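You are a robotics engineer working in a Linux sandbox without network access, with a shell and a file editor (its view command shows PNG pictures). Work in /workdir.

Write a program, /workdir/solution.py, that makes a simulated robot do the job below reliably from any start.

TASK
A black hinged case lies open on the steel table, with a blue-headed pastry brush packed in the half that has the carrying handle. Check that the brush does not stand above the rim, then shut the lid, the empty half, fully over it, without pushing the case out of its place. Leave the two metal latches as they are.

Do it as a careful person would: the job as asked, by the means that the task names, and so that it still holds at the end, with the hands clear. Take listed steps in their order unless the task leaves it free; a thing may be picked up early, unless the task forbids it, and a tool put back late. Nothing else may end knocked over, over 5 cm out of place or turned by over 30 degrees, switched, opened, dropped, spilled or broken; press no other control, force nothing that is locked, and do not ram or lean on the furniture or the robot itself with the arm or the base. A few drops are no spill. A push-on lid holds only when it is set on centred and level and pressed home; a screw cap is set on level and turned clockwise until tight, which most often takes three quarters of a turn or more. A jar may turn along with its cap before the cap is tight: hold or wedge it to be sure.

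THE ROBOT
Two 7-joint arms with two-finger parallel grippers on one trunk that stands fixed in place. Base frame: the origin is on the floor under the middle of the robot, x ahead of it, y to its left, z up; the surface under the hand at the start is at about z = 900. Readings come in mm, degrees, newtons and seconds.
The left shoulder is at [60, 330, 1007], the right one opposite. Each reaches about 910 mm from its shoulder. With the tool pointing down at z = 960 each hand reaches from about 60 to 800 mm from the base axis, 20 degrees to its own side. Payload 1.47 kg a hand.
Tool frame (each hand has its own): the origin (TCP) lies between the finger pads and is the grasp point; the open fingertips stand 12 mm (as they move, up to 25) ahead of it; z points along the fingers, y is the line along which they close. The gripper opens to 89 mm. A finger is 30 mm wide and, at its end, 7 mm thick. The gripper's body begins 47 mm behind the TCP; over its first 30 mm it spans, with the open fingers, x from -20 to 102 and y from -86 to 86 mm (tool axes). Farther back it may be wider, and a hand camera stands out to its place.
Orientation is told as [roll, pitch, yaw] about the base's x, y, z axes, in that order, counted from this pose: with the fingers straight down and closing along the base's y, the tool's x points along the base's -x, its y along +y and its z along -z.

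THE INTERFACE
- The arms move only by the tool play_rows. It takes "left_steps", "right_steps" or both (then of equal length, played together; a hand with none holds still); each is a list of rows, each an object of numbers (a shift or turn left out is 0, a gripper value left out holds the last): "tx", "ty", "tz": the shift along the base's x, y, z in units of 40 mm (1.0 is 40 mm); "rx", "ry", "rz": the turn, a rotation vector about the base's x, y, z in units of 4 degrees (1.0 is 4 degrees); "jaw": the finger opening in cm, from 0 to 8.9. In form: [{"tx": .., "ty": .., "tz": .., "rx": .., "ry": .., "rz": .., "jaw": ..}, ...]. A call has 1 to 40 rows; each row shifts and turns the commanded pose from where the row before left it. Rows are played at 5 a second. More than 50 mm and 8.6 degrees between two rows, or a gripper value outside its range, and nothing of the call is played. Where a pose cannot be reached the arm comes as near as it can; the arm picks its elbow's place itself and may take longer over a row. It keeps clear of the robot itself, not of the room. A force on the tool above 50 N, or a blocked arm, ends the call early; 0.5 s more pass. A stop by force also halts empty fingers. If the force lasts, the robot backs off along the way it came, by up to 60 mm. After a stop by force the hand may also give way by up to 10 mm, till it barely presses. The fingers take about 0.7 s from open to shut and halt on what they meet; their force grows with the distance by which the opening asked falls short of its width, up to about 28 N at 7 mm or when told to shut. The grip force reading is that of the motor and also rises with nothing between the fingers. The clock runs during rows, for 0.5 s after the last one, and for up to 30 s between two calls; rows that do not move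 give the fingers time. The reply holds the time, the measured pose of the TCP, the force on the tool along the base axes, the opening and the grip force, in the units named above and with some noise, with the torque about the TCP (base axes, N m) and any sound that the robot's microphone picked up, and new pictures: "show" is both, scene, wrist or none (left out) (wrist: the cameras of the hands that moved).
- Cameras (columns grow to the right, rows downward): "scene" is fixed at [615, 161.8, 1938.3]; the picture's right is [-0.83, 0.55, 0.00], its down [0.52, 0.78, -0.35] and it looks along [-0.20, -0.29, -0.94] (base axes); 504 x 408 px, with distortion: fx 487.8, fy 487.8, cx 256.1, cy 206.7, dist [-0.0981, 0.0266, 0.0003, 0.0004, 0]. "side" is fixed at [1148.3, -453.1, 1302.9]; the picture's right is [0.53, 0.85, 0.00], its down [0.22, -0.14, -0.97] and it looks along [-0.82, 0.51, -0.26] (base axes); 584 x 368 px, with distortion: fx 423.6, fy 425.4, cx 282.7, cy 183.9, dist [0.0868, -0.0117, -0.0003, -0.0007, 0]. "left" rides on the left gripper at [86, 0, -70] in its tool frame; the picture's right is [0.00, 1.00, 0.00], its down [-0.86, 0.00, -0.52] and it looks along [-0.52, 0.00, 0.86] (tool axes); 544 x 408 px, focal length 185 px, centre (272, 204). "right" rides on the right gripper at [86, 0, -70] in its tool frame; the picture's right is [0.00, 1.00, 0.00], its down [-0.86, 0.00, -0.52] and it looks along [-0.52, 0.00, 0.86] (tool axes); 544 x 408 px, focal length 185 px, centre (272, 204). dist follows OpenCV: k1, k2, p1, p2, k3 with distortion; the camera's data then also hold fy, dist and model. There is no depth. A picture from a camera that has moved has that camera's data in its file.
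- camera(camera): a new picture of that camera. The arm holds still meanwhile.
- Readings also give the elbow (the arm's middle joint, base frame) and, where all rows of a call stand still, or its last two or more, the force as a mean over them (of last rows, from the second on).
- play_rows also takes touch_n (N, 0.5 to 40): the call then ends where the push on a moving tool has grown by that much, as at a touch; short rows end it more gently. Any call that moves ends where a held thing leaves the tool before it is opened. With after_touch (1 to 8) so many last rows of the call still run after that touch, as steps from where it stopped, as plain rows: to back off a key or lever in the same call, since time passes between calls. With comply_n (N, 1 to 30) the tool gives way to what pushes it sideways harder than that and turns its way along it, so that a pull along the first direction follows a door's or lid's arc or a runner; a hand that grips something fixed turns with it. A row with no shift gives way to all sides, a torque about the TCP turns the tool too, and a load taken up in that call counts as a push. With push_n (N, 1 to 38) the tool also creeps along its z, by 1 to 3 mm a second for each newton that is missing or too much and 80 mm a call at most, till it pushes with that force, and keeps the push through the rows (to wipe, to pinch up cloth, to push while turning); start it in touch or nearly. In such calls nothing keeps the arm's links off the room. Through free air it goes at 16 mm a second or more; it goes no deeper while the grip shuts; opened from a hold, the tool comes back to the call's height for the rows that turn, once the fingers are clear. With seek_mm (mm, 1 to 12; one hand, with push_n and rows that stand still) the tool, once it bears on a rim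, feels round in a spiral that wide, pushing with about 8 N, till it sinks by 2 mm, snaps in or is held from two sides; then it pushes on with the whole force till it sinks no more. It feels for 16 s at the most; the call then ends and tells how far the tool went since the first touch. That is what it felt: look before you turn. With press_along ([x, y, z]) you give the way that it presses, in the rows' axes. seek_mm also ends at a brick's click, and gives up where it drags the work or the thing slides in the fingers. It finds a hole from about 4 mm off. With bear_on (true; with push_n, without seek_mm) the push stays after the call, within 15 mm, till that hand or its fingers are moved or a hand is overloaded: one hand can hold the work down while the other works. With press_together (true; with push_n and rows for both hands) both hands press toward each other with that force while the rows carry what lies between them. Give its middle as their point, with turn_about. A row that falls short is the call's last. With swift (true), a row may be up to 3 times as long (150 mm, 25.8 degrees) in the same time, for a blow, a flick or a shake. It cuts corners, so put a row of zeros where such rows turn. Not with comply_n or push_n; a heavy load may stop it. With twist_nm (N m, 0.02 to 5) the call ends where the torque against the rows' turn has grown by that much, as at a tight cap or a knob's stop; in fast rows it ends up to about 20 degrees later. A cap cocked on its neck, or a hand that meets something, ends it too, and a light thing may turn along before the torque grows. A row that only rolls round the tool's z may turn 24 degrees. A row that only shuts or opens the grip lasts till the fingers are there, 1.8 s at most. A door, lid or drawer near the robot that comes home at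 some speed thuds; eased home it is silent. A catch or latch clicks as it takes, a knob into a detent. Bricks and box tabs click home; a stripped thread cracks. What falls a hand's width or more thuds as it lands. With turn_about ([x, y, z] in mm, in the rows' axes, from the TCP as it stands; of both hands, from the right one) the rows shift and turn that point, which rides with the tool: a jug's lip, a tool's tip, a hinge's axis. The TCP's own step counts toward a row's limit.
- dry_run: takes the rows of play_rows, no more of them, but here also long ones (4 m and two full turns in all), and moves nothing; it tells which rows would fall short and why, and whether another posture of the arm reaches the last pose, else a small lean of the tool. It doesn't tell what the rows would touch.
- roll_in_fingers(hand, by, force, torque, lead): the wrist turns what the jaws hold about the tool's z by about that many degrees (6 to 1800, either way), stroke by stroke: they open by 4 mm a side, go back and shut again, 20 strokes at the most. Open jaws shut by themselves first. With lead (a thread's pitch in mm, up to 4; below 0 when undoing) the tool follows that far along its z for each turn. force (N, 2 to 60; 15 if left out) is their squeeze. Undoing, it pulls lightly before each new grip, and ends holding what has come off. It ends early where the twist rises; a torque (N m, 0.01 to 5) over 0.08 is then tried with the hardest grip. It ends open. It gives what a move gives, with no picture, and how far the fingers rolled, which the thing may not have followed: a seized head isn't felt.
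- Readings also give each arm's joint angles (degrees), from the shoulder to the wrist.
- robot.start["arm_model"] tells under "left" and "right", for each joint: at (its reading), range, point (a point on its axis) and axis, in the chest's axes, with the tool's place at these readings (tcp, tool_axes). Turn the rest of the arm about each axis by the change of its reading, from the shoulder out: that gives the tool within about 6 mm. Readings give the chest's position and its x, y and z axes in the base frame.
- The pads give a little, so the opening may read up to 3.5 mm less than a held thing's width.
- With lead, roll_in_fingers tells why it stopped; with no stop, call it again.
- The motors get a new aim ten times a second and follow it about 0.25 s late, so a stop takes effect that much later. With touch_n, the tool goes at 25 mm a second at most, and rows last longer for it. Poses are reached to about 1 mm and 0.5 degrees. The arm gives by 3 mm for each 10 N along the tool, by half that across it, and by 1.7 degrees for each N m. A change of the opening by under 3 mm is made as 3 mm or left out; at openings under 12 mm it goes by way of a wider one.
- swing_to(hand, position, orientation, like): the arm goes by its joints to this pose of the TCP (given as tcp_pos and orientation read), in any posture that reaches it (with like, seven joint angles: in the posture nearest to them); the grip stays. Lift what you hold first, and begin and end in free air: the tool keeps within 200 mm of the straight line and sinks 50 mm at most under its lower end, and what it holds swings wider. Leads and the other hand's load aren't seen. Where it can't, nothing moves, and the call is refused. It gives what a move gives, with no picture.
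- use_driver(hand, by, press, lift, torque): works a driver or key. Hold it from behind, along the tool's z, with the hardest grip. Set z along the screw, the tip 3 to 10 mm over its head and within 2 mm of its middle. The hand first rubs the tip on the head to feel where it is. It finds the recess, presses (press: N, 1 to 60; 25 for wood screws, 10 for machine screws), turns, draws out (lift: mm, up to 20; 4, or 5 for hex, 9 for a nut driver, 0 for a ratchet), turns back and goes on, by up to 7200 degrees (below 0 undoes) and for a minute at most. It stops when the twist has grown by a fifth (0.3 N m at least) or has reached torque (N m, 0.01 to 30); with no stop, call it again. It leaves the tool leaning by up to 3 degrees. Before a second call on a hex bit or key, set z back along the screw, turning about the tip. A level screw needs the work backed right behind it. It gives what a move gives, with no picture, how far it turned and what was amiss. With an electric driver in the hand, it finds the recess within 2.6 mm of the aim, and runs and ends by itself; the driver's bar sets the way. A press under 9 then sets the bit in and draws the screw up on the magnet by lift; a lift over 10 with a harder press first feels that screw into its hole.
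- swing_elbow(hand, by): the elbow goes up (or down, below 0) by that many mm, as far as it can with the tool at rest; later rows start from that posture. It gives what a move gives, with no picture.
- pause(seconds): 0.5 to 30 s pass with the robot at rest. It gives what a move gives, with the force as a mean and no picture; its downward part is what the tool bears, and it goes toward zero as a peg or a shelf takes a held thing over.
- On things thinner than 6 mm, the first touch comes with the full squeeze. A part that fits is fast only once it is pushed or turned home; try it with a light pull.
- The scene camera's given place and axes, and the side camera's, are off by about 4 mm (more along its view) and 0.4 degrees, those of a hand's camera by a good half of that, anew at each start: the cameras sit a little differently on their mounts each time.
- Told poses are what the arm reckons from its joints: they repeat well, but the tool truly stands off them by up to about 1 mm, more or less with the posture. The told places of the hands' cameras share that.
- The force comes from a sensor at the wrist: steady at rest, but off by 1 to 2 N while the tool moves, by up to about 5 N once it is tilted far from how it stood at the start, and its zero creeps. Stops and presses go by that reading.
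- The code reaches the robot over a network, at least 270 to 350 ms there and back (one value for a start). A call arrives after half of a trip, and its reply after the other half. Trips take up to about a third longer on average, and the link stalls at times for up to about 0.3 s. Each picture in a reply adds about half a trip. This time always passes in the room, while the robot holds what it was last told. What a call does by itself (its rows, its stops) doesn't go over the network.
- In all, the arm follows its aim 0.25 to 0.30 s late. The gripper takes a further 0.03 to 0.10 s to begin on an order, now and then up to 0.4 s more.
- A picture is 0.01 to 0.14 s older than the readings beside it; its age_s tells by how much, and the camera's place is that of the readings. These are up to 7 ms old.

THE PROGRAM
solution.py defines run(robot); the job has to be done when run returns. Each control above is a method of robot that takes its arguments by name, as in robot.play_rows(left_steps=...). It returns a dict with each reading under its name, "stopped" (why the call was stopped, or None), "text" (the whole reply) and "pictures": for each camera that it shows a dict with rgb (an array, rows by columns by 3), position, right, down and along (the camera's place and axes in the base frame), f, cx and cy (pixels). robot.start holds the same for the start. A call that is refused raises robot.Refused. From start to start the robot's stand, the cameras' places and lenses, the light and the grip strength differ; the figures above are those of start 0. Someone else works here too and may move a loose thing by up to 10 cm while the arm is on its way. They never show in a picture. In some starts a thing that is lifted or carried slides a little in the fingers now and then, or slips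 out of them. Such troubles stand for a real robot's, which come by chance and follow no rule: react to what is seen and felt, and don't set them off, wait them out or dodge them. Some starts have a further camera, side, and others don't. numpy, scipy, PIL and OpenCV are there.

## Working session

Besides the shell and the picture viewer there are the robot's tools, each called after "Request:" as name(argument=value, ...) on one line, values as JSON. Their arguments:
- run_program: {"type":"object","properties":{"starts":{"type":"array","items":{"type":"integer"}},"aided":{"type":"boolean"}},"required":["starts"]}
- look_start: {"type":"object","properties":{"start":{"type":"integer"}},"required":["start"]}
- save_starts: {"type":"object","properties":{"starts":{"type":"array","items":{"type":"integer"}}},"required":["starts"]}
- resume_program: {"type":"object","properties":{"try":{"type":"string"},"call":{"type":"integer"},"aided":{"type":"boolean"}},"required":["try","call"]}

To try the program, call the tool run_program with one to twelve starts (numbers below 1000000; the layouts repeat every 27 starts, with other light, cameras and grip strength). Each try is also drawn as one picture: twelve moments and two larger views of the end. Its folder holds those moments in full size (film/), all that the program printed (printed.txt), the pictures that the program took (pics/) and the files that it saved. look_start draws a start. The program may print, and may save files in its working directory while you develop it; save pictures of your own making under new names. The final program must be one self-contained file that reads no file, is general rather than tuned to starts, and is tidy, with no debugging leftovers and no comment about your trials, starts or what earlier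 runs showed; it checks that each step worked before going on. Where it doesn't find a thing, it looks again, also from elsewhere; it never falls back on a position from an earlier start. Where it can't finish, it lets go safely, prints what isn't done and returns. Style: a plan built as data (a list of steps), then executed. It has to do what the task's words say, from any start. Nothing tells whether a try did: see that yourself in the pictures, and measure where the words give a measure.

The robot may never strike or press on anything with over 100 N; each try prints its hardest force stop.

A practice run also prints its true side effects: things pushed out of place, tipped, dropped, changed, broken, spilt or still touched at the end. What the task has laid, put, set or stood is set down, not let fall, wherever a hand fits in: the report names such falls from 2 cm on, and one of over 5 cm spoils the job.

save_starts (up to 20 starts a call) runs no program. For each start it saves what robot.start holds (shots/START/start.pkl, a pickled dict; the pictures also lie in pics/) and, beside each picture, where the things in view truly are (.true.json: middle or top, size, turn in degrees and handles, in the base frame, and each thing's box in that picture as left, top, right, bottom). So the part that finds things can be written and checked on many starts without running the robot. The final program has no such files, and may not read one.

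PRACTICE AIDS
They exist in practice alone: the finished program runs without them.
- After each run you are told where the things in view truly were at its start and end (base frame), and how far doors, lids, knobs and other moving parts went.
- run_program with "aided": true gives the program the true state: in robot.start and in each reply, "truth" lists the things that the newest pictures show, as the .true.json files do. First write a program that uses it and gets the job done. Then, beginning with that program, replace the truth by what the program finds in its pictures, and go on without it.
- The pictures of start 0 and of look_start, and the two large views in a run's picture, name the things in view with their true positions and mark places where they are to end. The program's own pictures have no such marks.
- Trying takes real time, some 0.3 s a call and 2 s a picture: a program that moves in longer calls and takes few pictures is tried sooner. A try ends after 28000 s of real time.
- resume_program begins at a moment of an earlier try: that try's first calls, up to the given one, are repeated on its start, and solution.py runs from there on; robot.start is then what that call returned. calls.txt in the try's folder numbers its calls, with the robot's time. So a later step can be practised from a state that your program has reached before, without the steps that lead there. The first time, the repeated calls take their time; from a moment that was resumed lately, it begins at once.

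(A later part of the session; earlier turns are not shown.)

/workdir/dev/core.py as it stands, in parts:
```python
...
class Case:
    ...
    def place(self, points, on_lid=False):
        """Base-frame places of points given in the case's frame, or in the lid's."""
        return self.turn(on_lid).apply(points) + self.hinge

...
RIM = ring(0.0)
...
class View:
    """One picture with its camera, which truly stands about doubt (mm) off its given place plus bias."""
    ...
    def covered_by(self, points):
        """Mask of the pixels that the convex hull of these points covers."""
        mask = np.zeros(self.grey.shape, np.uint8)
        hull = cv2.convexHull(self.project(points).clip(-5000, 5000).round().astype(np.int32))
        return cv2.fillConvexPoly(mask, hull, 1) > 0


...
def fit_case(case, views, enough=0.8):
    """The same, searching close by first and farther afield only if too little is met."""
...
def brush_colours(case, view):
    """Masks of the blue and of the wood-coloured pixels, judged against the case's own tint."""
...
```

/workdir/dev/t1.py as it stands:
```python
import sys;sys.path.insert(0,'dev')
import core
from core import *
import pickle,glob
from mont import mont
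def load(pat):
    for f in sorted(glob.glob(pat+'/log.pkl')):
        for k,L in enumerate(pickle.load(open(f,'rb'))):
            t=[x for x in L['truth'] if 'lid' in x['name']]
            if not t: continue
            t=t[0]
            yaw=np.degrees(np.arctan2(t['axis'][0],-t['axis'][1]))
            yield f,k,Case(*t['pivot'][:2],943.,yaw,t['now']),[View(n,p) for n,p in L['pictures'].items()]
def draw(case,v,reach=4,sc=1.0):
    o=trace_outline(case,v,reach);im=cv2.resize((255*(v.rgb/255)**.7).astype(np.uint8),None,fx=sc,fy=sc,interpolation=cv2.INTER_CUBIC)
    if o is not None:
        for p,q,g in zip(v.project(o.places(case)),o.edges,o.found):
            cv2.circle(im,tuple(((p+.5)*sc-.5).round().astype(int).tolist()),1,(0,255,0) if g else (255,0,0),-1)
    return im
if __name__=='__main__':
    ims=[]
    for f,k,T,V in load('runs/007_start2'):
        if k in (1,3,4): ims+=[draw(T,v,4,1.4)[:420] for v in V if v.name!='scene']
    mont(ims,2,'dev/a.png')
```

Request:
save_starts(starts=[5020,5021,5022,5023,5024,5025,5026,5027,5028,5029,5030,5031,5032,5033,5034,5035,5036,5037,5038,5039])

```text
shots/5020: start.pkl, pics/000_scene.true.json, pics/000_right.true.json, pics/000_left.true.json, pics/000_side.true.json
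shots/5021: start.pkl, pics/000_scene.true.json, pics/000_right.true.json, pics/000_left.true.json, pics/000_side.true.json
shots/5022: start.pkl, pics/000_scene.true.json, pics/000_right.true.json, pics/000_left.true.json, pics/000_side.true.json
shots/5023: start.pkl, pics/000_scene.true.json, pics/000_right.true.json, pics/000_left.true.json, pics/000_side.true.json
shots/5024: start.pkl, pics/000_scene.true.json, pics/000_right.true.json, pics/000_left.true.json, pics/000_side.true.json
shots/5025: start.pkl, pics/000_scene.true.json, pics/000_right.true.json, pics/000_left.true.json, pics/000_side.true.json
shots/5026: start.pkl, pics/000_scene.true.json, pics/000_right.true.json, pics/000_left.true.json, pics/000_side.true.json
shots/5027: start.pkl, pics/000_scene.true.json, pics/000_right.true.json, pics/000_left.true.json, pics/000_side.true.json
shots/5028: start.pkl, pics/000_scene.true.json, pics/000_right.true.json, pics/000_left.true.json, pics/000_side.true.json
shots/5029: start.pkl, pics/000_scene.true.json, pics/000_right.true.json, pics/000_left.true.json, pics/000_side.true.json
shots/5030: start.pkl, pics/000_scene.true.json, pics/000_right.true.json, pics/000_left.true.json, pics/000_side.true.json
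shots/5031: start.pkl, pics/000_scene.true.json, pics/000_right.true.json, pics/000_left.true.json, pics/000_side.true.json
shots/5032: start.pkl, pics/000_scene.true.json, pics/000_right.true.json, pics/000_left.true.json, pics/000_side.true.json
shots/5033: start.pkl, pics/000_scene.true.json, pics/000_right.true.json, pics/000_left.true.json, pics/000_side.true.json
shots/5034: start.pkl, pics/000_scene.true.json, pics/000_right.true.json, pics/000_left.true.json, pics/000_side.true.json
shots/5035: start.pkl, pics/000_scene.true.json, pics/000_right.true.json, pics/000_left.true.json, pics/000_side.true.json
shots/5036: start.pkl, pics/000_scene.true.json, pics/000_right.true.json, pics/000_left.true.json, pics/000_side.true.json
shots/5037: start.pkl, pics/000_scene.true.json, pics/000_right.true.json, pics/000_left.true.json, pics/000_side.true.json
shots/5038: start.pkl, pics/000_scene.true.json, pics/000_right.true.json, pics/000_left.true.json, pics/000_side.true.json
shots/5039: start.pkl, pics/000_scene.true.json, pics/000_right.true.json, pics/000_left.true.json, pics/000_side.true.json
```

Request:
save_starts(starts=[5040,5041,5042,5043,5044,5045,5046,5047,5048,5049,5050,5051,5052,5053,5054,5055,5056,5057,5058,5059])

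```text
shots/5040: start.pkl, pics/000_scene.true.json, pics/000_right.true.json, pics/000_left.true.json, pics/000_side.true.json
shots/5041: start.pkl, pics/000_scene.true.json, pics/000_right.true.json, pics/000_left.true.json, pics/000_side.true.json
shots/5042: start.pkl, pics/000_scene.true.json, pics/000_right.true.json, pics/000_left.true.json, pics/000_side.true.json
shots/5043: start.pkl, pics/000_scene.true.json, pics/000_right.true.json, pics/000_left.true.json, pics/000_side.true.json
shots/5044: start.pkl, pics/000_scene.true.json, pics/000_right.true.json, pics/000_left.true.json, pics/000_side.true.json
shots/5045: start.pkl, pics/000_scene.true.json, pics/000_right.true.json, pics/000_left.true.json, pics/000_side.true.json
shots/5046: start.pkl, pics/000_scene.true.json, pics/000_right.true.json, pics/000_left.true.json, pics/000_side.true.json
shots/5047: start.pkl, pics/000_scene.true.json, pics/000_right.true.json, pics/000_left.true.json, pics/000_side.true.json
shots/5048: start.pkl, pics/000_scene.true.json, pics/000_right.true.json, pics/000_left.true.json, pics/000_side.true.json
shots/5049: start.pkl, pics/000_scene.true.json, pics/000_right.true.json, pics/000_left.true.json, pics/000_side.true.json
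shots/5050: start.pkl, pics/000_scene.true.json, pics/000_right.true.json, pics/000_left.true.json, pics/000_side.true.json
shots/5051: start.pkl, pics/000_scene.true.json, pics/000_right.true.json, pics/000_left.true.json, pics/000_side.true.json
shots/5052: start.pkl, pics/000_scene.true.json, pics/000_right.true.json, pics/000_left.true.json, pics/000_side.true.json
shots/5053: start.pkl, pics/000_scene.true.json, pics/000_right.true.json, pics/000_left.true.json, pics/000_side.true.json
shots/5054: start.pkl, pics/000_scene.true.json, pics/000_right.true.json, pics/000_left.true.json, pics/000_side.true.json
shots/5055: start.pkl, pics/000_scene.true.json, pics/000_right.true.json, pics/000_left.true.json, pics/000_side.true.json
shots/5056: start.pkl, pics/000_scene.true.json, pics/000_right.true.json, pics/000_left.true.json, pics/000_side.true.json
shots/5057: start.pkl, pics/000_scene.true.json, pics/000_right.true.json, pics/000_left.true.json, pics/000_side.true.json
shots/5058: start.pkl, pics/000_scene.true.json, pics/000_right.true.json, pics/000_left.true.json, pics/000_side.true.json
shots/5059: start.pkl, pics/000_scene.true.json, pics/000_right.true.json, pics/000_left.true.json, pics/000_side.true.json
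```

Request:
save_starts(starts=[5060,5061,5062,5063,5064,5065,5066,5067,5068,5069,5070,5071,5072,5073,5074,5075,5076,5077,5078,5079])

```text
shots/5060: start.pkl, pics/000_scene.true.json, pics/000_right.true.json, pics/000_left.true.json, pics/000_side.true.json
shots/5061: start.pkl, pics/000_scene.true.json, pics/000_right.true.json, pics/000_left.true.json, pics/000_side.true.json
shots/5062: start.pkl, pics/000_scene.true.json, pics/000_right.true.json, pics/000_left.true.json, pics/000_side.true.json
shots/5063: start.pkl, pics/000_scene.true.json, pics/000_right.true.json, pics/000_left.true.json, pics/000_side.true.json
shots/5064: start.pkl, pics/000_scene.true.json, pics/000_right.true.json, pics/000_left.true.json, pics/000_side.true.json
shots/5065: start.pkl, pics/000_scene.true.json, pics/000_right.true.json, pics/000_left.true.json, pics/000_side.true.json
shots/5066: start.pkl, pics/000_scene.true.json, pics/000_right.true.json, pics/000_left.true.json, pics/000_side.true.json
shots/5067: start.pkl, pics/000_scene.true.json, pics/000_right.true.json, pics/000_left.true.json, pics/000_side.true.json
shots/5068: start.pkl, pics/000_scene.true.json, pics/000_right.true.json, pics/000_left.true.json, pics/000_side.true.json
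shots/5069: start.pkl, pics/000_scene.true.json, pics/000_right.true.json, pics/000_left.true.json, pics/000_side.true.json
shots/5070: start.pkl, pics/000_scene.true.json, pics/000_right.true.json, pics/000_left.true.json, pics/000_side.true.json
shots/5071: start.pkl, pics/000_scene.true.json, pics/000_right.true.json, pics/000_left.true.json, pics/000_side.true.json
shots/5072: start.pkl, pics/000_scene.true.json, pics/000_right.true.json, pics/000_left.true.json, pics/000_side.true.json
shots/5073: start.pkl, pics/000_scene.true.json, pics/000_right.true.json, pics/000_left.true.json, pics/000_side.true.json
shots/5074: start.pkl, pics/000_scene.true.json, pics/000_right.true.json, pics/000_left.true.json, pics/000_side.true.json
shots/5075: start.pkl, pics/000_scene.true.json, pics/000_right.true.json, pics/000_left.true.json, pics/000_side.true.json
shots/5076: start.pkl, pics/000_scene.true.json, pics/000_right.true.json, pics/000_left.true.json, pics/000_side.true.json
shots/5077: start.pkl, pics/000_scene.true.json, pics/000_right.true.json, pics/000_left.true.json, pics/000_side.true.json
shots/5078: start.pkl, pics/000_scene.true.json, pics/000_right.true.json, pics/000_left.true.json, pics/000_side.true.json
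shots/5079: start.pkl, pics/000_scene.true.json, pics/000_right.true.json, pics/000_left.true.json, pics/000_side.true.json
```

Request:
save_starts(starts=[5080,5081,5082,5083,5084,5085,5086,5087,5088,5089,5090,5091,5092,5093,5094,5095,5096,5097,5098,5099])

```text
shots/5080: start.pkl, pics/000_scene.true.json, pics/000_right.true.json, pics/000_left.true.json, pics/000_side.true.json
shots/5081: start.pkl, pics/000_scene.true.json, pics/000_right.true.json, pics/000_left.true.json, pics/000_side.true.json
shots/5082: start.pkl, pics/000_scene.true.json, pics/000_right.true.json, pics/000_left.true.json, pics/000_side.true.json
shots/5083: start.pkl, pics/000_scene.true.json, pics/000_right.true.json, pics/000_left.true.json, pics/000_side.true.json
shots/5084: start.pkl, pics/000_scene.true.json, pics/000_right.true.json, pics/000_left.true.json, pics/000_side.true.json
shots/5085: start.pkl, pics/000_scene.true.json, pics/000_right.true.json, pics/000_left.true.json, pics/000_side.true.json
shots/5086: start.pkl, pics/000_scene.true.json, pics/000_right.true.json, pics/000_left.true.json, pics/000_side.true.json
shots/5087: start.pkl, pics/000_scene.true.json, pics/000_right.true.json, pics/000_left.true.json, pics/000_side.true.json
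shots/5088: start.pkl, pics/000_scene.true.json, pics/000_right.true.json, pics/000_left.true.json, pics/000_side.true.json
shots/5089: start.pkl, pics/000_scene.true.json, pics/000_right.true.json, pics/000_left.true.json, pics/000_side.true.json
shots/5090: start.pkl, pics/000_scene.true.json, pics/000_right.true.json, pics/000_left.true.json, pics/000_side.true.json
shots/5091: start.pkl, pics/000_scene.true.json, pics/000_right.true.json, pics/000_left.true.json, pics/000_side.true.json
shots/5092: start.pkl, pics/000_scene.true.json, pics/000_right.true.json, pics/000_left.true.json, pics/000_side.true.json
shots/5093: start.pkl, pics/000_scene.true.json, pics/000_right.true.json, pics/000_left.true.json, pics/000_side.true.json
shots/5094: start.pkl, pics/000_scene.true.json, pics/000_right.true.json, pics/000_left.true.json, pics/000_side.true.json
shots/5095: start.pkl, pics/000_scene.true.json, pics/000_right.true.json, pics/000_left.true.json, pics/000_side.true.json
shots/5096: start.pkl, pics/000_scene.true.json, pics/000_right.true.json, pics/000_left.true.json, pics/000_side.true.json
shots/5097: start.pkl, pics/000_scene.true.json, pics/000_right.true.json, pics/000_left.true.json, pics/000_side.true.json
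shots/5098: start.pkl, pics/000_scene.true.json, pics/000_right.true.json, pics/000_left.true.json, pics/000_side.true.json
shots/5099: start.pkl, pics/000_scene.true.json, pics/000_right.true.json, pics/000_left.true.json, pics/000_side.true.json
```

```bash
cd /workdir; cat > dev/t11.py <<'EOF'
import sys;sys.path.insert(0,'dev')
from t9 import *
from multiprocessing import Pool
def one(d):
    S=pickle.load(open(d+'/start.pkl','rb'))
    T=[t for c in ('scene','side','left','right') for t in (lambda j:j if isinstance(j,list) else j.get('things',[]))(json.load(open(f'{d}/pics/000_{c}.true.json')))]
    lid=[t for t in T if 'lid' in t['name']][0]
    br=[t for t in T if 'brush' in t['name']]
    c=Case(*lid['pivot'][:2],943.,0.,lid['now'])
    v=View('scene',S['pictures']['scene'])
    c2,m=fit_case(c,[v],enough=1.0)
    blue,wood=brush_colours(c2,v);ins=v.covered_by(c2.place(RIM))
    return os.path.basename(d),m,tuple(lid['pivot']),lid['now'],(br[0].get('middle') or [0,0,0])[2] if br else None,int((blue&ins).sum()),int((wood&ins).sum()),round(float(v.grey.mean()))
if __name__=='__main__':
    with Pool(2) as p: R=p.map(one,sorted(glob.glob('shots/5???')))
    print('layouts',{r[2:5] for r in R})
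    print('lowest outline');[print(r) for r in sorted(R,key=lambda r:r[1])[:10]]
    print('least colour');[print(r) for r in sorted(R,key=lambda r:min(r[5:7]))[:8]]
    print('darkest/brightest');s=sorted(R,key=lambda r:r[7]);[print(r) for r in s[:2]+s[-2:]]
EOF
time python dev/t11.py
```

```text
layouts {((565.0, -70.0, 943.0), 170.0, 0), ((565.0, -20.0, 943.0), 170.0, None), ((565.0, 30.0, 943.0), 170.0, 0), ((565.0, -20.0, 943.0), 170.0, 0), ((565.0, -70.0, 943.0), 170.0, None), ((565.0, 30.0, 943.0), 170.0, None)}
lowest outline
('5029', np.float64(0.4482758620689655), (565.0, -20.0, 943.0), 170.0, 0, 495, 766, 128)
('5026', np.float64(0.4537037037037037), (565.0, -20.0, 943.0), 170.0, None, 405, 607, 127)
('5013', np.float64(0.4909090909090909), (565.0, -20.0, 943.0), 170.0, None, 460, 701, 125)
('5037', np.float64(0.5245901639344263), (565.0, 30.0, 943.0), 170.0, 0, 420, 581, 93)
('5067', np.float64(0.5409836065573771), (565.0, -20.0, 943.0), 170.0, 0, 252, 364, 109)
('5078', np.float64(0.5666666666666667), (565.0, 30.0, 943.0), 170.0, 0, 422, 601, 100)
('5035', np.float64(0.5806451612903226), (565.0, 30.0, 943.0), 170.0, 0, 375, 522, 107)
('5012', np.float64(0.5901639344262295), (565.0, 30.0, 943.0), 170.0, 0, 363, 496, 109)
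('5046', np.float64(0.6), (565.0, -20.0, 943.0), 170.0, 0, 375, 516, 91)
('5096', np.float64(0.6372549019607843), (565.0, -20.0, 943.0), 170.0, None, 264, 391, 102)
least colour
('5064', np.float64(1.0), (565.0, 30.0, 943.0), 170.0, 0, 212, 404, 110)
('5019', np.float64(0.9333333333333333), (565.0, -20.0, 943.0), 170.0, 0, 236, 347, 109)
('5086', np.float64(0.9811320754716981), (565.0, -20.0, 943.0), 170.0, 0, 247, 395, 102)
('5067', np.float64(0.5409836065573771), (565.0, -20.0, 943.0), 170.0, 0, 252, 364, 109)
('5070', np.float64(1.0), (565.0, 30.0, 943.0), 170.0, 0, 258, 402, 96)
('5096', np.float64(0.6372549019607843), (565.0, -20.0, 943.0), 170.0, None, 264, 391, 102)
('5038', np.float64(0.7666666666666667), (565.0, -20.0, 943.0), 170.0, 0, 265, 375, 94)
('5063', np.float64(0.75), (565.0, -20.0, 943.0), 170.0, 0, 265, 407, 112)
darkest/brightest
('5046', np.float64(0.6), (565.0, -20.0, 943.0), 170.0, 0, 375, 516, 91)
('5069', np.float64(1.0), (565.0, -20.0, 943.0), 170.0, 0, 299, 436, 91)
('5020', np.float64(0.8870967741935484), (565.0, 30.0, 943.0), 170.0, 0, 446, 662, 139)
('5074', np.float64(1.0), (565.0, 30.0, 943.0), 170.0, None, 277, 420, 141)
real	0m23.752s
user	0m43.629s
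sys	0m0.670s
```

```bash
cd /workdir; cp dev/core.py solution.py; python -c "import solution"; md5sum solution.py
```

```text
473753af3dfe6e173e5c7d5685e8653f  solution.py
```

Request:
run_program(starts=[5029,5026,5013,5037,5067,5078,5035,5012,5046,5096,5064,4099])

```text
start 5029: the program ran to its end; ended at 126 s after 44 calls; force stops 0; side effects: none; picture: runs/021_start5029/film.png
truly, at the start (base frame, mm): thermometer case lid middle [456.0, -20.0, 929.0], turned to 170.0 degrees (shut 0.0, open 170.0); pastry brush middle [589.0, -22.0, 909.0], turned 84.0 degrees; thermometer case middle [685.0, -20.0, 923.0], turned 0.0 degrees
truly, at the end (base frame, mm): thermometer case lid middle [670.0, -19.0, 975.0], turned to -0.0 degrees (shut 0.0, open 170.0); pastry brush middle [590.0, -20.0, 909.0], turned 84.0 degrees; thermometer case middle [686.0, -19.0, 923.0], turned 2.0 degrees; rear case latch middle [801.0, -119.0, 927.0], turned to 80.0 degrees (shut 0.0, open 80.0); front case latch middle [802.0, 81.0, 927.0], turned to 80.0 degrees (shut 0.0, open 80.0)
truly, parts that move: thermometer case lid turns from 0 (shut) to 170 (open) degrees: 170 at the start, -0 to 170 on the way, -0 at the end; front case latch turns from 0 (shut) to 80 (open) degrees: 80 at the start, 80 to 80 on the way, 80 at the end; rear case latch turns from 0 (shut) to 80 (open) degrees: 80 at the start, 80 to 80 on the way, 80 at the end
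The top of the brush is 20 mm below the rim.
The top of the brush is 21 mm below the rim.
The lid is down, and the case lies 4 mm from where it was.
The lid's top is level to 0.2 degrees.
Done: the lid is shut over the brush and the hands are clear.

start 5026: the program ran to its end; ended at 127 s after 44 calls; force stops 0; side effects: none; picture: runs/021_start5026/film.png
truly, at the start (base frame, mm): thermometer case lid middle [456.0, -20.0, 929.0], turned to 170.0 degrees (shut 0.0, open 170.0)
truly, at the end (base frame, mm): thermometer case lid middle [675.0, -22.0, 975.0], turned to -0.0 degrees (shut 0.0, open 170.0); pastry brush middle [596.0, -23.0, 909.0], turned 84.0 degrees; thermometer case middle [691.0, -22.0, 923.0], turned 1.0 degrees; rear case latch middle [806.0, -123.0, 927.0], turned to 80.0 degrees (shut 0.0, open 80.0); front case latch middle [807.0, 77.0, 927.0], turned to 80.0 degrees (shut 0.0, open 80.0)
truly, parts that move: thermometer case lid turns from 0 (shut) to 170 (open) degrees: 170 at the start, -0 to 170 on the way, -0 at the end; front case latch turns from 0 (shut) to 80 (open) degrees: 80 at the start, 80 to 80 on the way, 80 at the end; rear case latch turns from 0 (shut) to 80 (open) degrees: 80 at the start, 80 to 80 on the way, 80 at the end
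The top of the brush is 19 mm below the rim.
The top of the brush is 22 mm below the rim.
The lid is down, and the case lies 8 mm from where it was.
The lid's top is level to 0.1 degrees.
Done: the lid is shut over the brush and the hands are clear.

start 5013: the program ran to its end; ended at 127 s after 44 calls; force stops 0; side effects: none; picture: runs/021_start5013/film.png
truly, at the start (base frame, mm): thermometer case lid middle [456.0, -20.0, 929.0], turned to 170.0 degrees (shut 0.0, open 170.0)
truly, at the end (base frame, mm): thermometer case lid middle [672.0, -20.0, 975.0], turned to -0.0 degrees (shut 0.0, open 170.0); pastry brush middle [593.0, -22.0, 909.0], turned 84.0 degrees; thermometer case middle [688.0, -20.0, 923.0], turned 2.0 degrees; rear case latch middle [803.0, -121.0, 927.0], turned to 80.0 degrees (shut 0.0, open 80.0); front case latch middle [804.0, 79.0, 927.0], turned to 80.0 degrees (shut 0.0, open 80.0)
truly, parts that move: thermometer case lid turns from 0 (shut) to 170 (open) degrees: 170 at the start, 0 to 170 on the way, -0 at the end; rear case latch turns from 0 (shut) to 80 (open) degrees: 80 at the start, 80 to 80 on the way, 80 at the end; front case latch turns from 0 (shut) to 80 (open) degrees: 80 at the start, 80 to 80 on the way, 80 at the end
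The top of the brush is 20 mm below the rim.
The top of the brush is 21 mm below the rim.
The lid is down, and the case lies 5 mm from where it was.
The lid's top is level to 0.1 degrees.
Done: the lid is shut over the brush and the hands are clear.

start 5037: the program ran to its end; ended at 128 s after 45 calls; force stops 0; side effects: none; picture: runs/021_start5037/film.png
truly, at the start (base frame, mm): thermometer case lid middle [456.0, 30.0, 929.0], turned to 170.0 degrees (shut 0.0, open 170.0); pastry brush middle [589.0, 28.0, 909.0], turned 84.0 degrees
truly, at the end (base frame, mm): thermometer case lid middle [671.0, 32.0, 975.0], turned to -0.0 degrees (shut 0.0, open 170.0); pastry brush middle [592.0, 29.0, 909.0], turned 85.0 degrees; thermometer case middle [687.0, 32.0, 923.0], turned 2.0 degrees; front case latch middle [802.0, 133.0, 927.0], turned to 80.0 degrees (shut 0.0, open 80.0); rear case latch middle [803.0, -67.0, 927.0], turned to 80.0 degrees (shut 0.0, open 80.0)
truly, parts that move: thermometer case lid turns from 0 (shut) to 170 (open) degrees: 170 at the start, -0 to 170 on the way, -0 at the end; rear case latch turns from 0 (shut) to 80 (open) degrees: 80 at the start, 80 to 80 on the way, 80 at the end; front case latch turns from 0 (shut) to 80 (open) degrees: 80 at the start, 80 to 80 on the way, 80 at the end
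The top of the brush is 19 mm below the rim.
The top of the brush is 20 mm below the rim.
The lid is down, and the case lies 4 mm from where it was.
The lid's top is level to 0.1 degrees.
Done: the lid is shut over the brush and the hands are clear.

start 5067: the program ran to its end; ended at 126 s after 45 calls; force stops 0; side effects: none; picture: runs/021_start5067/film.png
truly, at the start (base frame, mm): thermometer case lid middle [456.0, -20.0, 929.0], turned to 170.0 degrees (shut 0.0, open 170.0); pastry brush middle [589.0, -22.0, 909.0], turned 84.0 degrees; thermometer case middle [685.0, -20.0, 923.0], turned 0.0 degrees
truly, at the end (base frame, mm): thermometer case lid middle [671.0, -20.0, 975.0], turned to -0.0 degrees (shut 0.0, open 170.0); pastry brush middle [591.0, -22.0, 909.0], turned 84.0 degrees; thermometer case middle [687.0, -20.0, 923.0], turned 2.0 degrees; rear case latch middle [802.0, -120.0, 927.0], turned to 80.0 degrees (shut 0.0, open 80.0); front case latch middle [802.0, 80.0, 927.0], turned to 80.0 degrees (shut 0.0, open 80.0)
truly, parts that move: thermometer case lid turns from 0 (shut) to 170 (open) degrees: 170 at the start, -0 to 170 on the way, -0 at the end; rear case latch turns from 0 (shut) to 80 (open) degrees: 80 at the start, 80 to 80 on the way, 80 at the end; front case latch turns from 0 (shut) to 80 (open) degrees: 80 at the start, 80 to 80 on the way, 80 at the end
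The top of the brush is 19 mm below the rim.
The top of the brush is 20 mm below the rim.
The lid is down, and the case lies 4 mm from where it was.
The lid's top is level to 0.0 degrees.
Done: the lid is shut over the brush and the hands are clear.

start 5078: the program ran to its end; ended at 127 s after 45 calls; force stops 0; side effects: none; picture: runs/021_start5078/film.png
truly, at the start (base frame, mm): thermometer case lid middle [456.0, 30.0, 929.0], turned to 170.0 degrees (shut 0.0, open 170.0); pastry brush middle [589.0, 28.0, 909.0], turned 84.0 degrees; thermometer case middle [685.0, 30.0, 923.0], turned 0.0 degrees
truly, at the end (base frame, mm): thermometer case lid middle [670.0, 31.0, 975.0], turned to -0.0 degrees (shut 0.0, open 170.0); pastry brush middle [591.0, 30.0, 909.0], turned 84.0 degrees; thermometer case middle [686.0, 31.0, 923.0], turned 2.0 degrees; front case latch middle [802.0, 131.0, 927.0], turned to 80.0 degrees (shut 0.0, open 80.0); rear case latch middle [802.0, -69.0, 927.0], turned to 80.0 degrees (shut 0.0, open 80.0)
truly, parts that move: thermometer case lid turns from 0 (shut) to 170 (open) degrees: 170 at the start, -0 to 170 on the way, -0 at the end; front case latch turns from 0 (shut) to 80 (open) degrees: 80 at the start, 80 to 80 on the way, 80 at the end; rear case latch turns from 0 (shut) to 80 (open) degrees: 80 at the start, 80 to 80 on the way, 80 at the end
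The top of the brush is 19 mm below the rim.
The top of the brush is 21 mm below the rim.
The lid is down, and the case lies 2 mm from where it was.
The lid's top is level to 0.0 degrees.
Done: the lid is shut over the brush and the hands are clear.

start 5035: the program ran to its end; ended at 124 s after 45 calls; force stops 0; side effects: none; picture: runs/021_start5035/film.png
truly, at the start (base frame, mm): thermometer case lid middle [456.0, 30.0, 929.0], turned to 170.0 degrees (shut 0.0, open 170.0); pastry brush middle [589.0, 28.0, 909.0], turned 84.0 degrees
truly, at the end (base frame, mm): thermometer case lid middle [673.0, 32.0, 975.0], turned to -0.0 degrees (shut 0.0, open 170.0); pastry brush middle [594.0, 29.0, 909.0], turned 85.0 degrees; thermometer case middle [689.0, 32.0, 923.0], turned 2.0 degrees; front case latch middle [804.0, 132.0, 927.0], turned to 80.0 degrees (shut 0.0, open 80.0); rear case latch middle [805.0, -68.0, 927.0], turned to 80.0 degrees (shut 0.0, open 80.0)
truly, parts that move: thermometer case lid turns from 0 (shut) to 170 (open) degrees: 170 at the start, -0 to 170 on the way, -0 at the end; rear case latch turns from 0 (shut) to 80 (open) degrees: 80 at the start, 80 to 80 on the way, 80 at the end; front case latch turns from 0 (shut) to 80 (open) degrees: 80 at the start, 80 to 80 on the way, 80 at the end
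The top of the brush is 18 mm below the rim.
The top of the brush is 20 mm below the rim.
The lid is down, and the case lies 7 mm from where it was.
The lid's top is level to 0.3 degrees.
Done: the lid is shut over the brush and the hands are clear.

start 5012: the program ran to its end; ended at 127 s after 45 calls; force stops 0; side effects: none; picture: runs/021_start5012/film.png
truly, at the start (base frame, mm): thermometer case lid middle [456.0, 30.0, 929.0], turned to 170.0 degrees (shut 0.0, open 170.0); pastry brush middle [589.0, 28.0, 909.0], turned 84.0 degrees
truly, at the end (base frame, mm): thermometer case lid middle [673.0, 30.0, 975.0], turned to -0.0 degrees (shut 0.0, open 170.0); pastry brush middle [594.0, 27.0, 909.0], turned 85.0 degrees; thermometer case middle [689.0, 30.0, 923.0], turned 2.0 degrees; front case latch middle [804.0, 131.0, 927.0], turned to 80.0 degrees (shut 0.0, open 80.0); rear case latch middle [805.0, -69.0, 927.0], turned to 80.0 degrees (shut 0.0, open 80.0)
truly, parts that move: thermometer case lid turns from 0 (shut) to 170 (open) degrees: 170 at the start, -0 to 170 on the way, -0 at the end; rear case latch turns from 0 (shut) to 80 (open) degrees: 80 at the start, 80 to 80 on the way, 80 at the end; front case latch turns from 0 (shut) to 80 (open) degrees: 80 at the start, 80 to 80 on the way, 80 at the end
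The top of the brush is 20 mm below the rim.
The top of the brush is 19 mm below the rim.
The lid is down, and the case lies 7 mm from where it was.
The lid's top is level to 0.1 degrees.
Done: the lid is shut over the brush and the hands are clear.

start 5046: the program ran to its end; ended at 130 s after 45 calls; force stops 0; side effects: none; picture: runs/021_start5046/film.png
truly, at the start (base frame, mm): thermometer case lid middle [456.0, -20.0, 929.0], turned to 170.0 degrees (shut 0.0, open 170.0); pastry brush middle [589.0, -22.0, 909.0], turned 84.0 degrees; thermometer case middle [685.0, -20.0, 923.0], turned 0.0 degrees
truly, at the end (base frame, mm): thermometer case lid middle [670.0, -18.0, 975.0], turned to -0.0 degrees (shut 0.0, open 170.0); pastry brush middle [591.0, -20.0, 909.0], turned 84.0 degrees; thermometer case middle [686.0, -18.0, 923.0], turned 2.0 degrees; rear case latch middle [802.0, -118.0, 927.0], turned to 80.0 degrees (shut 0.0, open 80.0); front case latch middle [802.0, 82.0, 927.0], turned to 80.0 degrees (shut 0.0, open 80.0)
truly, parts that move: thermometer case lid turns from 0 (shut) to 170 (open) degrees: 170 at the start, -0 to 170 on the way, -0 at the end; rear case latch turns from 0 (shut) to 80 (open) degrees: 80 at the start, 80 to 80 on the way, 80 at the end; front case latch turns from 0 (shut) to 80 (open) degrees: 80 at the start, 80 to 80 on the way, 80 at the end
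The top of the brush is 20 mm below the rim.
The top of the brush is 20 mm below the rim.
The lid is down, and the case lies 5 mm from where it was.
The lid's top is level to 0.1 degrees.
Done: the lid is shut over the brush and the hands are clear.

start 5096: the program ran to its end; ended at 126 s after 45 calls; force stops 0; side effects: none; picture: runs/021_start5096/film.png
truly, at the start (base frame, mm): thermometer case lid middle [456.0, -20.0, 929.0], turned to 170.0 degrees (shut 0.0, open 170.0)
truly, at the end (base frame, mm): thermometer case lid middle [672.0, -18.0, 975.0], turned to -0.0 degrees (shut 0.0, open 170.0); pastry brush middle [592.0, -21.0, 909.0], turned 85.0 degrees; thermometer case middle [688.0, -18.0, 923.0], turned 2.0 degrees; rear case latch middle [804.0, -117.0, 927.0], turned to 80.0 degrees (shut 0.0, open 80.0); front case latch middle [803.0, 83.0, 927.0], turned to 80.0 degrees (shut 0.0, open 80.0)
truly, parts that move: thermometer case lid turns from 0 (shut) to 170 (open) degrees: 170 at the start, -0 to 170 on the way, -0 at the end; rear case latch turns from 0 (shut) to 80 (open) degrees: 80 at the start, 80 to 80 on the way, 80 at the end; front case latch turns from 0 (shut) to 80 (open) degrees: 80 at the start, 80 to 80 on the way, 80 at the end
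The top of the brush is 20 mm below the rim.
The top of the brush is 21 mm below the rim.
The lid is down, and the case lies 7 mm from where it was.
The lid's top is level to 0.2 degrees.
Done: the lid is shut over the brush and the hands are clear.

start 5064: the program ran to its end; ended at 126 s after 46 calls; force stops 0; side effects: none; picture: runs/021_start5064/film.png
truly, at the start (base frame, mm): thermometer case lid middle [456.0, 30.0, 929.0], turned to 170.0 degrees (shut 0.0, open 170.0); pastry brush middle [589.0, 28.0, 909.0], turned 84.0 degrees; thermometer case middle [685.0, 30.0, 923.0], turned 0.0 degrees
truly, at the end (base frame, mm): thermometer case lid middle [672.0, 30.0, 975.0], turned to -0.0 degrees (shut 0.0, open 170.0); pastry brush middle [592.0, 28.0, 909.0], turned 85.0 degrees; thermometer case middle [688.0, 31.0, 923.0], turned 2.0 degrees; front case latch middle [802.0, 132.0, 927.0], turned to 80.0 degrees (shut 0.0, open 80.0); rear case latch middle [804.0, -68.0, 927.0], turned to 80.0 degrees (shut 0.0, open 80.0)
truly, parts that move: thermometer case lid turns from 0 (shut) to 170 (open) degrees: 170 at the start, -0 to 170 on the way, -0 at the end; rear case latch turns from 0 (shut) to 80 (open) degrees: 80 at the start, 80 to 80 on the way, 80 at the end; front case latch turns from 0 (shut) to 80 (open) degrees: 80 at the start, 80 to 80 on the way, 80 at the end
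The top of the brush is 18 mm below the rim.
The top of the brush is 19 mm below the rim.
The lid is down, and the case lies 5 mm from where it was.
The lid's top is level to 0.0 degrees.
Done: the lid is shut over the brush and the hands are clear.

start 4099: the program ran to its end; ended at 132 s after 43 calls; force stops 0; side effects: none; picture: runs/021_start4099/film.png
truly, at the start (base frame, mm): thermometer case lid middle [456.0, -20.0, 929.0], turned to 170.0 degrees (shut 0.0, open 170.0); pastry brush middle [589.0, -22.0, 909.0], turned 84.0 degrees; thermometer case middle [685.0, -20.0, 923.0], turned 0.0 degrees
truly, at the end (base frame, mm): thermometer case lid middle [671.0, -19.0, 975.0], turned to -0.0 degrees (shut 0.0, open 170.0); pastry brush middle [591.0, -21.0, 909.0], turned 85.0 degrees; thermometer case middle [687.0, -19.0, 923.0], turned 2.0 degrees; rear case latch middle [803.0, -118.0, 927.0], turned to 80.0 degrees (shut 0.0, open 80.0); front case latch middle [802.0, 82.0, 927.0], turned to 80.0 degrees (shut 0.0, open 80.0)
truly, parts that move: thermometer case lid turns from 0 (shut) to 170 (open) degrees: 170 at the start, -0 to 170 on the way, -0 at the end; rear case latch turns from 0 (shut) to 80 (open) degrees: 80 at the start, 80 to 80 on the way, 80 at the end; front case latch turns from 0 (shut) to 80 (open) degrees: 80 at the start, 80 to 80 on the way, 80 at the end
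The top of the brush is 18 mm below the rim.
The top of the brush is 22 mm below the rim.
The lid is down, and the case lies 6 mm from where it was.
The lid's top is level to 0.3 degrees.
Done: the lid is shut over the brush and the hands are clear.
```

Request:
run_program(starts=[61403,140177,228955,305621,387244,460919,538066,615382,702738,781590,859311,943874])

```text
start 61403: the program ran to its end; ended at 132 s after 45 calls; force stops 0; side effects: none; picture: runs/022_start61403/film.png
truly, at the start (base frame, mm): thermometer case lid middle [456.0, 30.0, 929.0], turned to 170.0 degrees (shut 0.0, open 170.0); pastry brush middle [589.0, 28.0, 909.0], turned 84.0 degrees
truly, at the end (base frame, mm): thermometer case lid middle [671.0, 31.0, 975.0], turned to -0.0 degrees (shut 0.0, open 170.0); pastry brush middle [591.0, 29.0, 909.0], turned 84.0 degrees; thermometer case middle [687.0, 31.0, 923.0], turned 2.0 degrees; front case latch middle [802.0, 131.0, 927.0], turned to 80.0 degrees (shut 0.0, open 80.0); rear case latch middle [802.0, -69.0, 927.0], turned to 80.0 degrees (shut 0.0, open 80.0)
truly, parts that move: thermometer case lid turns from 0 (shut) to 170 (open) degrees: 170 at the start, -0 to 170 on the way, -0 at the end; front case latch turns from 0 (shut) to 80 (open) degrees: 80 at the start, 80 to 80 on the way, 80 at the end; rear case latch turns from 0 (shut) to 80 (open) degrees: 80 at the start, 80 to 80 on the way, 80 at the end
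The top of the brush is 19 mm below the rim.
The top of the brush is 21 mm below the rim.
The lid is down, and the case lies 4 mm from where it was.
The lid's top is level to 0.1 degrees.
Done: the lid is shut over the brush and the hands are clear.

start 140177: the program ran to its end; ended at 128 s after 45 calls; force stops 0; side effects: none; picture: runs/022_start140177/film.png
truly, at the start (base frame, mm): thermometer case lid middle [456.0, -20.0, 929.0], turned to 170.0 degrees (shut 0.0, open 170.0); pastry brush middle [589.0, -22.0, 909.0], turned 84.0 degrees; thermometer case middle [685.0, -20.0, 923.0], turned 0.0 degrees
truly, at the end (base frame, mm): thermometer case lid middle [672.0, -16.0, 975.0], turned to -0.0 degrees (shut 0.0, open 170.0); pastry brush middle [593.0, -18.0, 909.0], turned 84.0 degrees; thermometer case middle [688.0, -16.0, 923.0], turned 2.0 degrees; rear case latch middle [804.0, -116.0, 927.0], turned to 80.0 degrees (shut 0.0, open 80.0); front case latch middle [803.0, 84.0, 927.0], turned to 80.0 degrees (shut 0.0, open 80.0)
truly, parts that move: thermometer case lid turns from 0 (shut) to 170 (open) degrees: 170 at the start, -0 to 170 on the way, -0 at the end; rear case latch turns from 0 (shut) to 80 (open) degrees: 80 at the start, 80 to 80 on the way, 80 at the end; front case latch turns from 0 (shut) to 80 (open) degrees: 80 at the start, 80 to 80 on the way, 80 at the end
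The top of the brush is 22 mm below the rim.
The top of the brush is 21 mm below the rim.
The lid is down, and the case lies 5 mm from where it was.
The lid's top is level to 0.2 degrees.
Done: the lid is shut over the brush and the hands are clear.

start 228955: the program ran to its end; ended at 127 s after 45 calls; force stops 0; side effects: none; picture: runs/022_start228955/film.png
truly, at the start (base frame, mm): thermometer case lid middle [456.0, -20.0, 929.0], turned to 170.0 degrees (shut 0.0, open 170.0); pastry brush middle [589.0, -22.0, 909.0], turned 84.0 degrees
truly, at the end (base frame, mm): thermometer case lid middle [670.0, -18.0, 975.0], turned to -0.0 degrees (shut 0.0, open 170.0); pastry brush middle [591.0, -20.0, 909.0], turned 85.0 degrees; thermometer case middle [686.0, -18.0, 923.0], turned 2.0 degrees; rear case latch middle [802.0, -117.0, 927.0], turned to 80.0 degrees (shut 0.0, open 80.0); front case latch middle [801.0, 83.0, 927.0], turned to 80.0 degrees (shut 0.0, open 80.0)
truly, parts that move: thermometer case lid turns from 0 (shut) to 170 (open) degrees: 170 at the start, -0 to 170 on the way, -0 at the end; rear case latch turns from 0 (shut) to 80 (open) degrees: 80 at the start, 80 to 80 on the way, 80 at the end; front case latch turns from 0 (shut) to 80 (open) degrees: 80 at the start, 80 to 80 on the way, 80 at the end
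The top of the brush is 19 mm below the rim.
The top of the brush is 21 mm below the rim.
The lid is down, and the case lies 3 mm from where it was.
The lid's top is level to 0.0 degrees.
Done: the lid is shut over the brush and the hands are clear.

start 305621: the program ran to its end; ended at 121 s after 43 calls; force stops 0; side effects: none; picture: runs/022_start305621/film.png
truly, at the start (base frame, mm): thermometer case lid middle [456.0, 30.0, 929.0], turned to 170.0 degrees (shut 0.0, open 170.0); pastry brush middle [589.0, 28.0, 909.0], turned 84.0 degrees
truly, at the end (base frame, mm): thermometer case lid middle [675.0, 32.0, 975.0], turned to -0.0 degrees (shut 0.0, open 170.0); pastry brush middle [595.0, 29.0, 909.0], turned 85.0 degrees; thermometer case middle [691.0, 32.0, 923.0], turned 3.0 degrees; front case latch middle [805.0, 134.0, 927.0], turned to 80.0 degrees (shut 0.0, open 80.0); rear case latch middle [808.0, -66.0, 927.0], turned to 80.0 degrees (shut 0.0, open 80.0)
truly, parts that move: thermometer case lid turns from 0 (shut) to 170 (open) degrees: 170 at the start, 0 to 170 on the way, -0 at the end; rear case latch turns from 0 (shut) to 80 (open) degrees: 80 at the start, 80 to 80 on the way, 80 at the end; front case latch turns from 0 (shut) to 80 (open) degrees: 80 at the start, 80 to 80 on the way, 80 at the end
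The top of the brush is 18 mm below the rim.
The top of the brush is 21 mm below the rim.
The lid is down, and the case lies 8 mm from where it was.
The lid's top is level to 0.1 degrees.
Done: the lid is shut over the brush and the hands are clear.

start 387244: the program ran to its end; ended at 125 s after 44 calls; force stops 0; side effects: none; picture: runs/022_start387244/film.png
truly, at the start (base frame, mm): thermometer case lid middle [456.0, -20.0, 929.0], turned to 170.0 degrees (shut 0.0, open 170.0)
truly, at the end (base frame, mm): thermometer case lid middle [673.0, -19.0, 975.0], turned to -0.0 degrees (shut 0.0, open 170.0); pastry brush middle [593.0, -21.0, 909.0], turned 84.0 degrees; thermometer case middle [689.0, -19.0, 923.0], turned 2.0 degrees; rear case latch middle [805.0, -119.0, 927.0], turned to 80.0 degrees (shut 0.0, open 80.0); front case latch middle [804.0, 81.0, 927.0], turned to 80.0 degrees (shut 0.0, open 80.0)
truly, parts that move: thermometer case lid turns from 0 (shut) to 170 (open) degrees: 170 at the start, -0 to 170 on the way, -0 at the end; front case latch turns from 0 (shut) to 80 (open) degrees: 80 at the start, 80 to 80 on the way, 80 at the end; rear case latch turns from 0 (shut) to 80 (open) degrees: 80 at the start, 80 to 80 on the way, 80 at the end
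The top of the brush is 19 mm below the rim.
The top of the brush is 20 mm below the rim.
The lid is down, and the case lies 6 mm from where it was.
The lid's top is level to 0.2 degrees.
Done: the lid is shut over the brush and the hands are clear.

start 460919: the program ran to its end; ended at 130 s after 44 calls; force stops 0; side effects: none; picture: runs/022_start460919/film.png
truly, at the start (base frame, mm): thermometer case lid middle [456.0, 30.0, 929.0], turned to 170.0 degrees (shut 0.0, open 170.0); pastry brush middle [589.0, 28.0, 909.0], turned 84.0 degrees
truly, at the end (base frame, mm): thermometer case lid middle [671.0, 32.0, 975.0], turned to -0.0 degrees (shut 0.0, open 170.0); pastry brush middle [591.0, 30.0, 909.0], turned 84.0 degrees; thermometer case middle [687.0, 32.0, 923.0], turned 2.0 degrees; front case latch middle [802.0, 132.0, 927.0], turned to 80.0 degrees (shut 0.0, open 80.0); rear case latch middle [802.0, -68.0, 927.0], turned to 80.0 degrees (shut 0.0, open 80.0)
truly, parts that move: thermometer case lid turns from 0 (shut) to 170 (open) degrees: 170 at the start, -0 to 170 on the way, -0 at the end; rear case latch turns from 0 (shut) to 80 (open) degrees: 80 at the start, 80 to 80 on the way, 80 at the end; front case latch turns from 0 (shut) to 80 (open) degrees: 80 at the start, 80 to 80 on the way, 80 at the end
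The top of the brush is 18 mm below the rim.
The top of the brush is 21 mm below the rim.
The lid is down, and the case lies 4 mm from where it was.
The lid's top is level to 0.2 degrees.
Done: the lid is shut over the brush and the hands are clear.

start 538066: the program ran to its end; ended at 118 s after 41 calls; force stops 0; side effects: none; picture: runs/022_start538066/film.png
truly, at the start (base frame, mm): thermometer case lid middle [456.0, -20.0, 929.0], turned to 170.0 degrees (shut 0.0, open 170.0); pastry brush middle [589.0, -22.0, 909.0], turned 84.0 degrees
truly, at the end (base frame, mm): thermometer case lid middle [670.0, -19.0, 975.0], turned to -0.0 degrees (shut 0.0, open 170.0); pastry brush middle [590.0, -21.0, 909.0], turned 84.0 degrees; thermometer case middle [686.0, -19.0, 923.0], turned 2.0 degrees; rear case latch middle [801.0, -119.0, 927.0], turned to 80.0 degrees (shut 0.0, open 80.0); front case latch middle [802.0, 81.0, 927.0], turned to 80.0 degrees (shut 0.0, open 80.0)
truly, parts that move: thermometer case lid turns from 0 (shut) to 170 (open) degrees: 170 at the start, -0 to 170 on the way, -0 at the end; front case latch turns from 0 (shut) to 80 (open) degrees: 80 at the start, 80 to 80 on the way, 80 at the end; rear case latch turns from 0 (shut) to 80 (open) degrees: 80 at the start, 80 to 80 on the way, 80 at the end
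The top of the brush is 19 mm below the rim.
The top of the brush is 21 mm below the rim.
The lid is down, and the case lies 3 mm from where it was.
The lid's top is level to 0.1 degrees.
Done: the lid is shut over the brush and the hands are clear.

start 615382: the program ran to its end; ended at 130 s after 45 calls; force stops 0; side effects: none; picture: runs/022_start615382/film.png
truly, at the start (base frame, mm): thermometer case lid middle [456.0, 30.0, 929.0], turned to 170.0 degrees (shut 0.0, open 170.0); pastry brush middle [589.0, 28.0, 909.0], turned 84.0 degrees; thermometer case middle [685.0, 30.0, 923.0], turned 0.0 degrees
truly, at the end (base frame, mm): thermometer case lid middle [669.0, 30.0, 975.0], turned to -0.0 degrees (shut 0.0, open 170.0); pastry brush middle [590.0, 28.0, 909.0], turned 84.0 degrees; thermometer case middle [685.0, 30.0, 923.0], turned 2.0 degrees; front case latch middle [801.0, 130.0, 927.0], turned to 80.0 degrees (shut 0.0, open 80.0); rear case latch middle [801.0, -70.0, 927.0], turned to 80.0 degrees (shut 0.0, open 80.0)
truly, parts that move: thermometer case lid turns from 0 (shut) to 170 (open) degrees: 170 at the start, -0 to 170 on the way, -0 at the end; front case latch turns from 0 (shut) to 80 (open) degrees: 80 at the start, 80 to 80 on the way, 80 at the end; rear case latch turns from 0 (shut) to 80 (open) degrees: 80 at the start, 80 to 80 on the way, 80 at the end
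The top of the brush is 20 mm below the rim.
The top of the brush is 20 mm below the rim.
The lid is down, and the case lies 2 mm from where it was.
The lid's top is level to 0.3 degrees.
Done: the lid is shut over the brush and the hands are clear.

start 702738: the program ran to its end; ended at 126 s after 42 calls; force stops 0; side effects: none; picture: runs/022_start702738/film.png
truly, at the start (base frame, mm): thermometer case lid middle [457.0, -70.0, 929.0], turned to 170.0 degrees (shut 0.0, open 170.0); pastry brush middle [589.0, -72.0, 909.0], turned 84.0 degrees
truly, at the end (base frame, mm): thermometer case lid middle [668.0, -69.0, 975.0], turned to -0.0 degrees (shut 0.0, open 170.0); pastry brush middle [589.0, -70.0, 909.0], turned 84.0 degrees; thermometer case middle [684.0, -69.0, 923.0], turned 1.0 degrees; rear case latch middle [799.0, -170.0, 927.0], turned to 80.0 degrees (shut 0.0, open 80.0); front case latch middle [801.0, 30.0, 927.0], turned to 80.0 degrees (shut 0.0, open 80.0)
truly, parts that move: thermometer case lid turns from 0 (shut) to 170 (open) degrees: 170 at the start, -0 to 170 on the way, -0 at the end; rear case latch turns from 0 (shut) to 80 (open) degrees: 80 at the start, 80 to 80 on the way, 80 at the end; front case latch turns from 0 (shut) to 80 (open) degrees: 80 at the start, 80 to 80 on the way, 80 at the end
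The top of the brush is 19 mm below the rim.
The top of the brush is 22 mm below the rim.
The lid is down, and the case lies 1 mm from where it was.
The lid's top is level to 0.1 degrees.
Done: the lid is shut over the brush and the hands are clear.

start 781590: the program ran to its end; ended at 129 s after 43 calls; force stops 0; side effects: none; picture: runs/022_start781590/film.png
truly, at the start (base frame, mm): thermometer case lid middle [456.0, 30.0, 929.0], turned to 170.0 degrees (shut 0.0, open 170.0); pastry brush middle [589.0, 28.0, 909.0], turned 84.0 degrees
truly, at the end (base frame, mm): thermometer case lid middle [674.0, 33.0, 975.0], turned to -0.0 degrees (shut 0.0, open 170.0); pastry brush middle [595.0, 30.0, 909.0], turned 85.0 degrees; thermometer case middle [690.0, 34.0, 923.0], turned 3.0 degrees; front case latch middle [804.0, 136.0, 927.0], turned to 80.0 degrees (shut 0.0, open 80.0); rear case latch middle [807.0, -64.0, 927.0], turned to 80.0 degrees (shut 0.0, open 80.0)
truly, parts that move: thermometer case lid turns from 0 (shut) to 170 (open) degrees: 170 at the start, -0 to 170 on the way, -0 at the end; rear case latch turns from 0 (shut) to 80 (open) degrees: 80 at the start, 80 to 80 on the way, 80 at the end; front case latch turns from 0 (shut) to 80 (open) degrees: 80 at the start, 80 to 80 on the way, 80 at the end
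The top of the brush is 19 mm below the rim.
The top of the brush is 20 mm below the rim.
The lid is down, and the case lies 8 mm from where it was.
The lid's top is level to 0.2 degrees.
Done: the lid is shut over the brush and the hands are clear.

start 859311: the program ran to its end; ended at 130 s after 46 calls; force stops 0; side effects: none; picture: runs/022_start859311/film.png
truly, at the start (base frame, mm): thermometer case lid middle [456.0, -70.0, 929.0], turned to 170.0 degrees (shut 0.0, open 170.0); pastry brush middle [589.0, -72.0, 909.0], turned 84.0 degrees
truly, at the end (base frame, mm): thermometer case lid middle [670.0, -68.0, 975.0], turned to -0.0 degrees (shut 0.0, open 170.0); pastry brush middle [591.0, -69.0, 909.0], turned 84.0 degrees; thermometer case middle [686.0, -68.0, 923.0], turned 2.0 degrees; rear case latch middle [802.0, -168.0, 927.0], turned to 80.0 degrees (shut 0.0, open 80.0); front case latch middle [802.0, 32.0, 927.0], turned to 80.0 degrees (shut 0.0, open 80.0)
truly, parts that move: thermometer case lid turns from 0 (shut) to 170 (open) degrees: 170 at the start, -0 to 170 on the way, -0 at the end; front case latch turns from 0 (shut) to 80 (open) degrees: 80 at the start, 80 to 80 on the way, 80 at the end; rear case latch turns from 0 (shut) to 80 (open) degrees: 80 at the start, 80 to 80 on the way, 80 at the end
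The top of the brush is 20 mm below the rim.
The top of the brush is 20 mm below the rim.
The lid is down, and the case lies 4 mm from where it was.
The lid's top is level to 0.2 degrees.
Done: the lid is shut over the brush and the hands are clear.

start 943874: the program ran to its end; ended at 127 s after 44 calls; force stops 0; side effects: none; picture: runs/022_start943874/film.png
truly, at the start (base frame, mm): thermometer case lid middle [456.0, 30.0, 929.0], turned to 170.0 degrees (shut 0.0, open 170.0); pastry brush middle [589.0, 28.0, 909.0], turned 84.0 degrees
truly, at the end (base frame, mm): thermometer case lid middle [673.0, 32.0, 975.0], turned to -0.0 degrees (shut 0.0, open 170.0); pastry brush middle [594.0, 29.0, 909.0], turned 85.0 degrees; thermometer case middle [689.0, 32.0, 923.0], turned 3.0 degrees; front case latch middle [803.0, 134.0, 927.0], turned to 80.0 degrees (shut 0.0, open 80.0); rear case latch middle [806.0, -66.0, 927.0], turned to 80.0 degrees (shut 0.0, open 80.0)
truly, parts that move: thermometer case lid turns from 0 (shut) to 170 (open) degrees: 170 at the start, -0 to 170 on the way, -0 at the end; rear case latch turns from 0 (shut) to 80 (open) degrees: 80 at the start, 80 to 80 on the way, 80 at the end; front case latch turns from 0 (shut) to 80 (open) degrees: 80 at the start, 80 to 80 on the way, 80 at the end
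The top of the brush is 22 mm below the rim.
The top of the brush is 21 mm below the rim.
The lid is down, and the case lies 7 mm from where it was.
The lid's top is level to 0.2 degrees.
Done: the lid is shut over the brush and the hands are clear.
```

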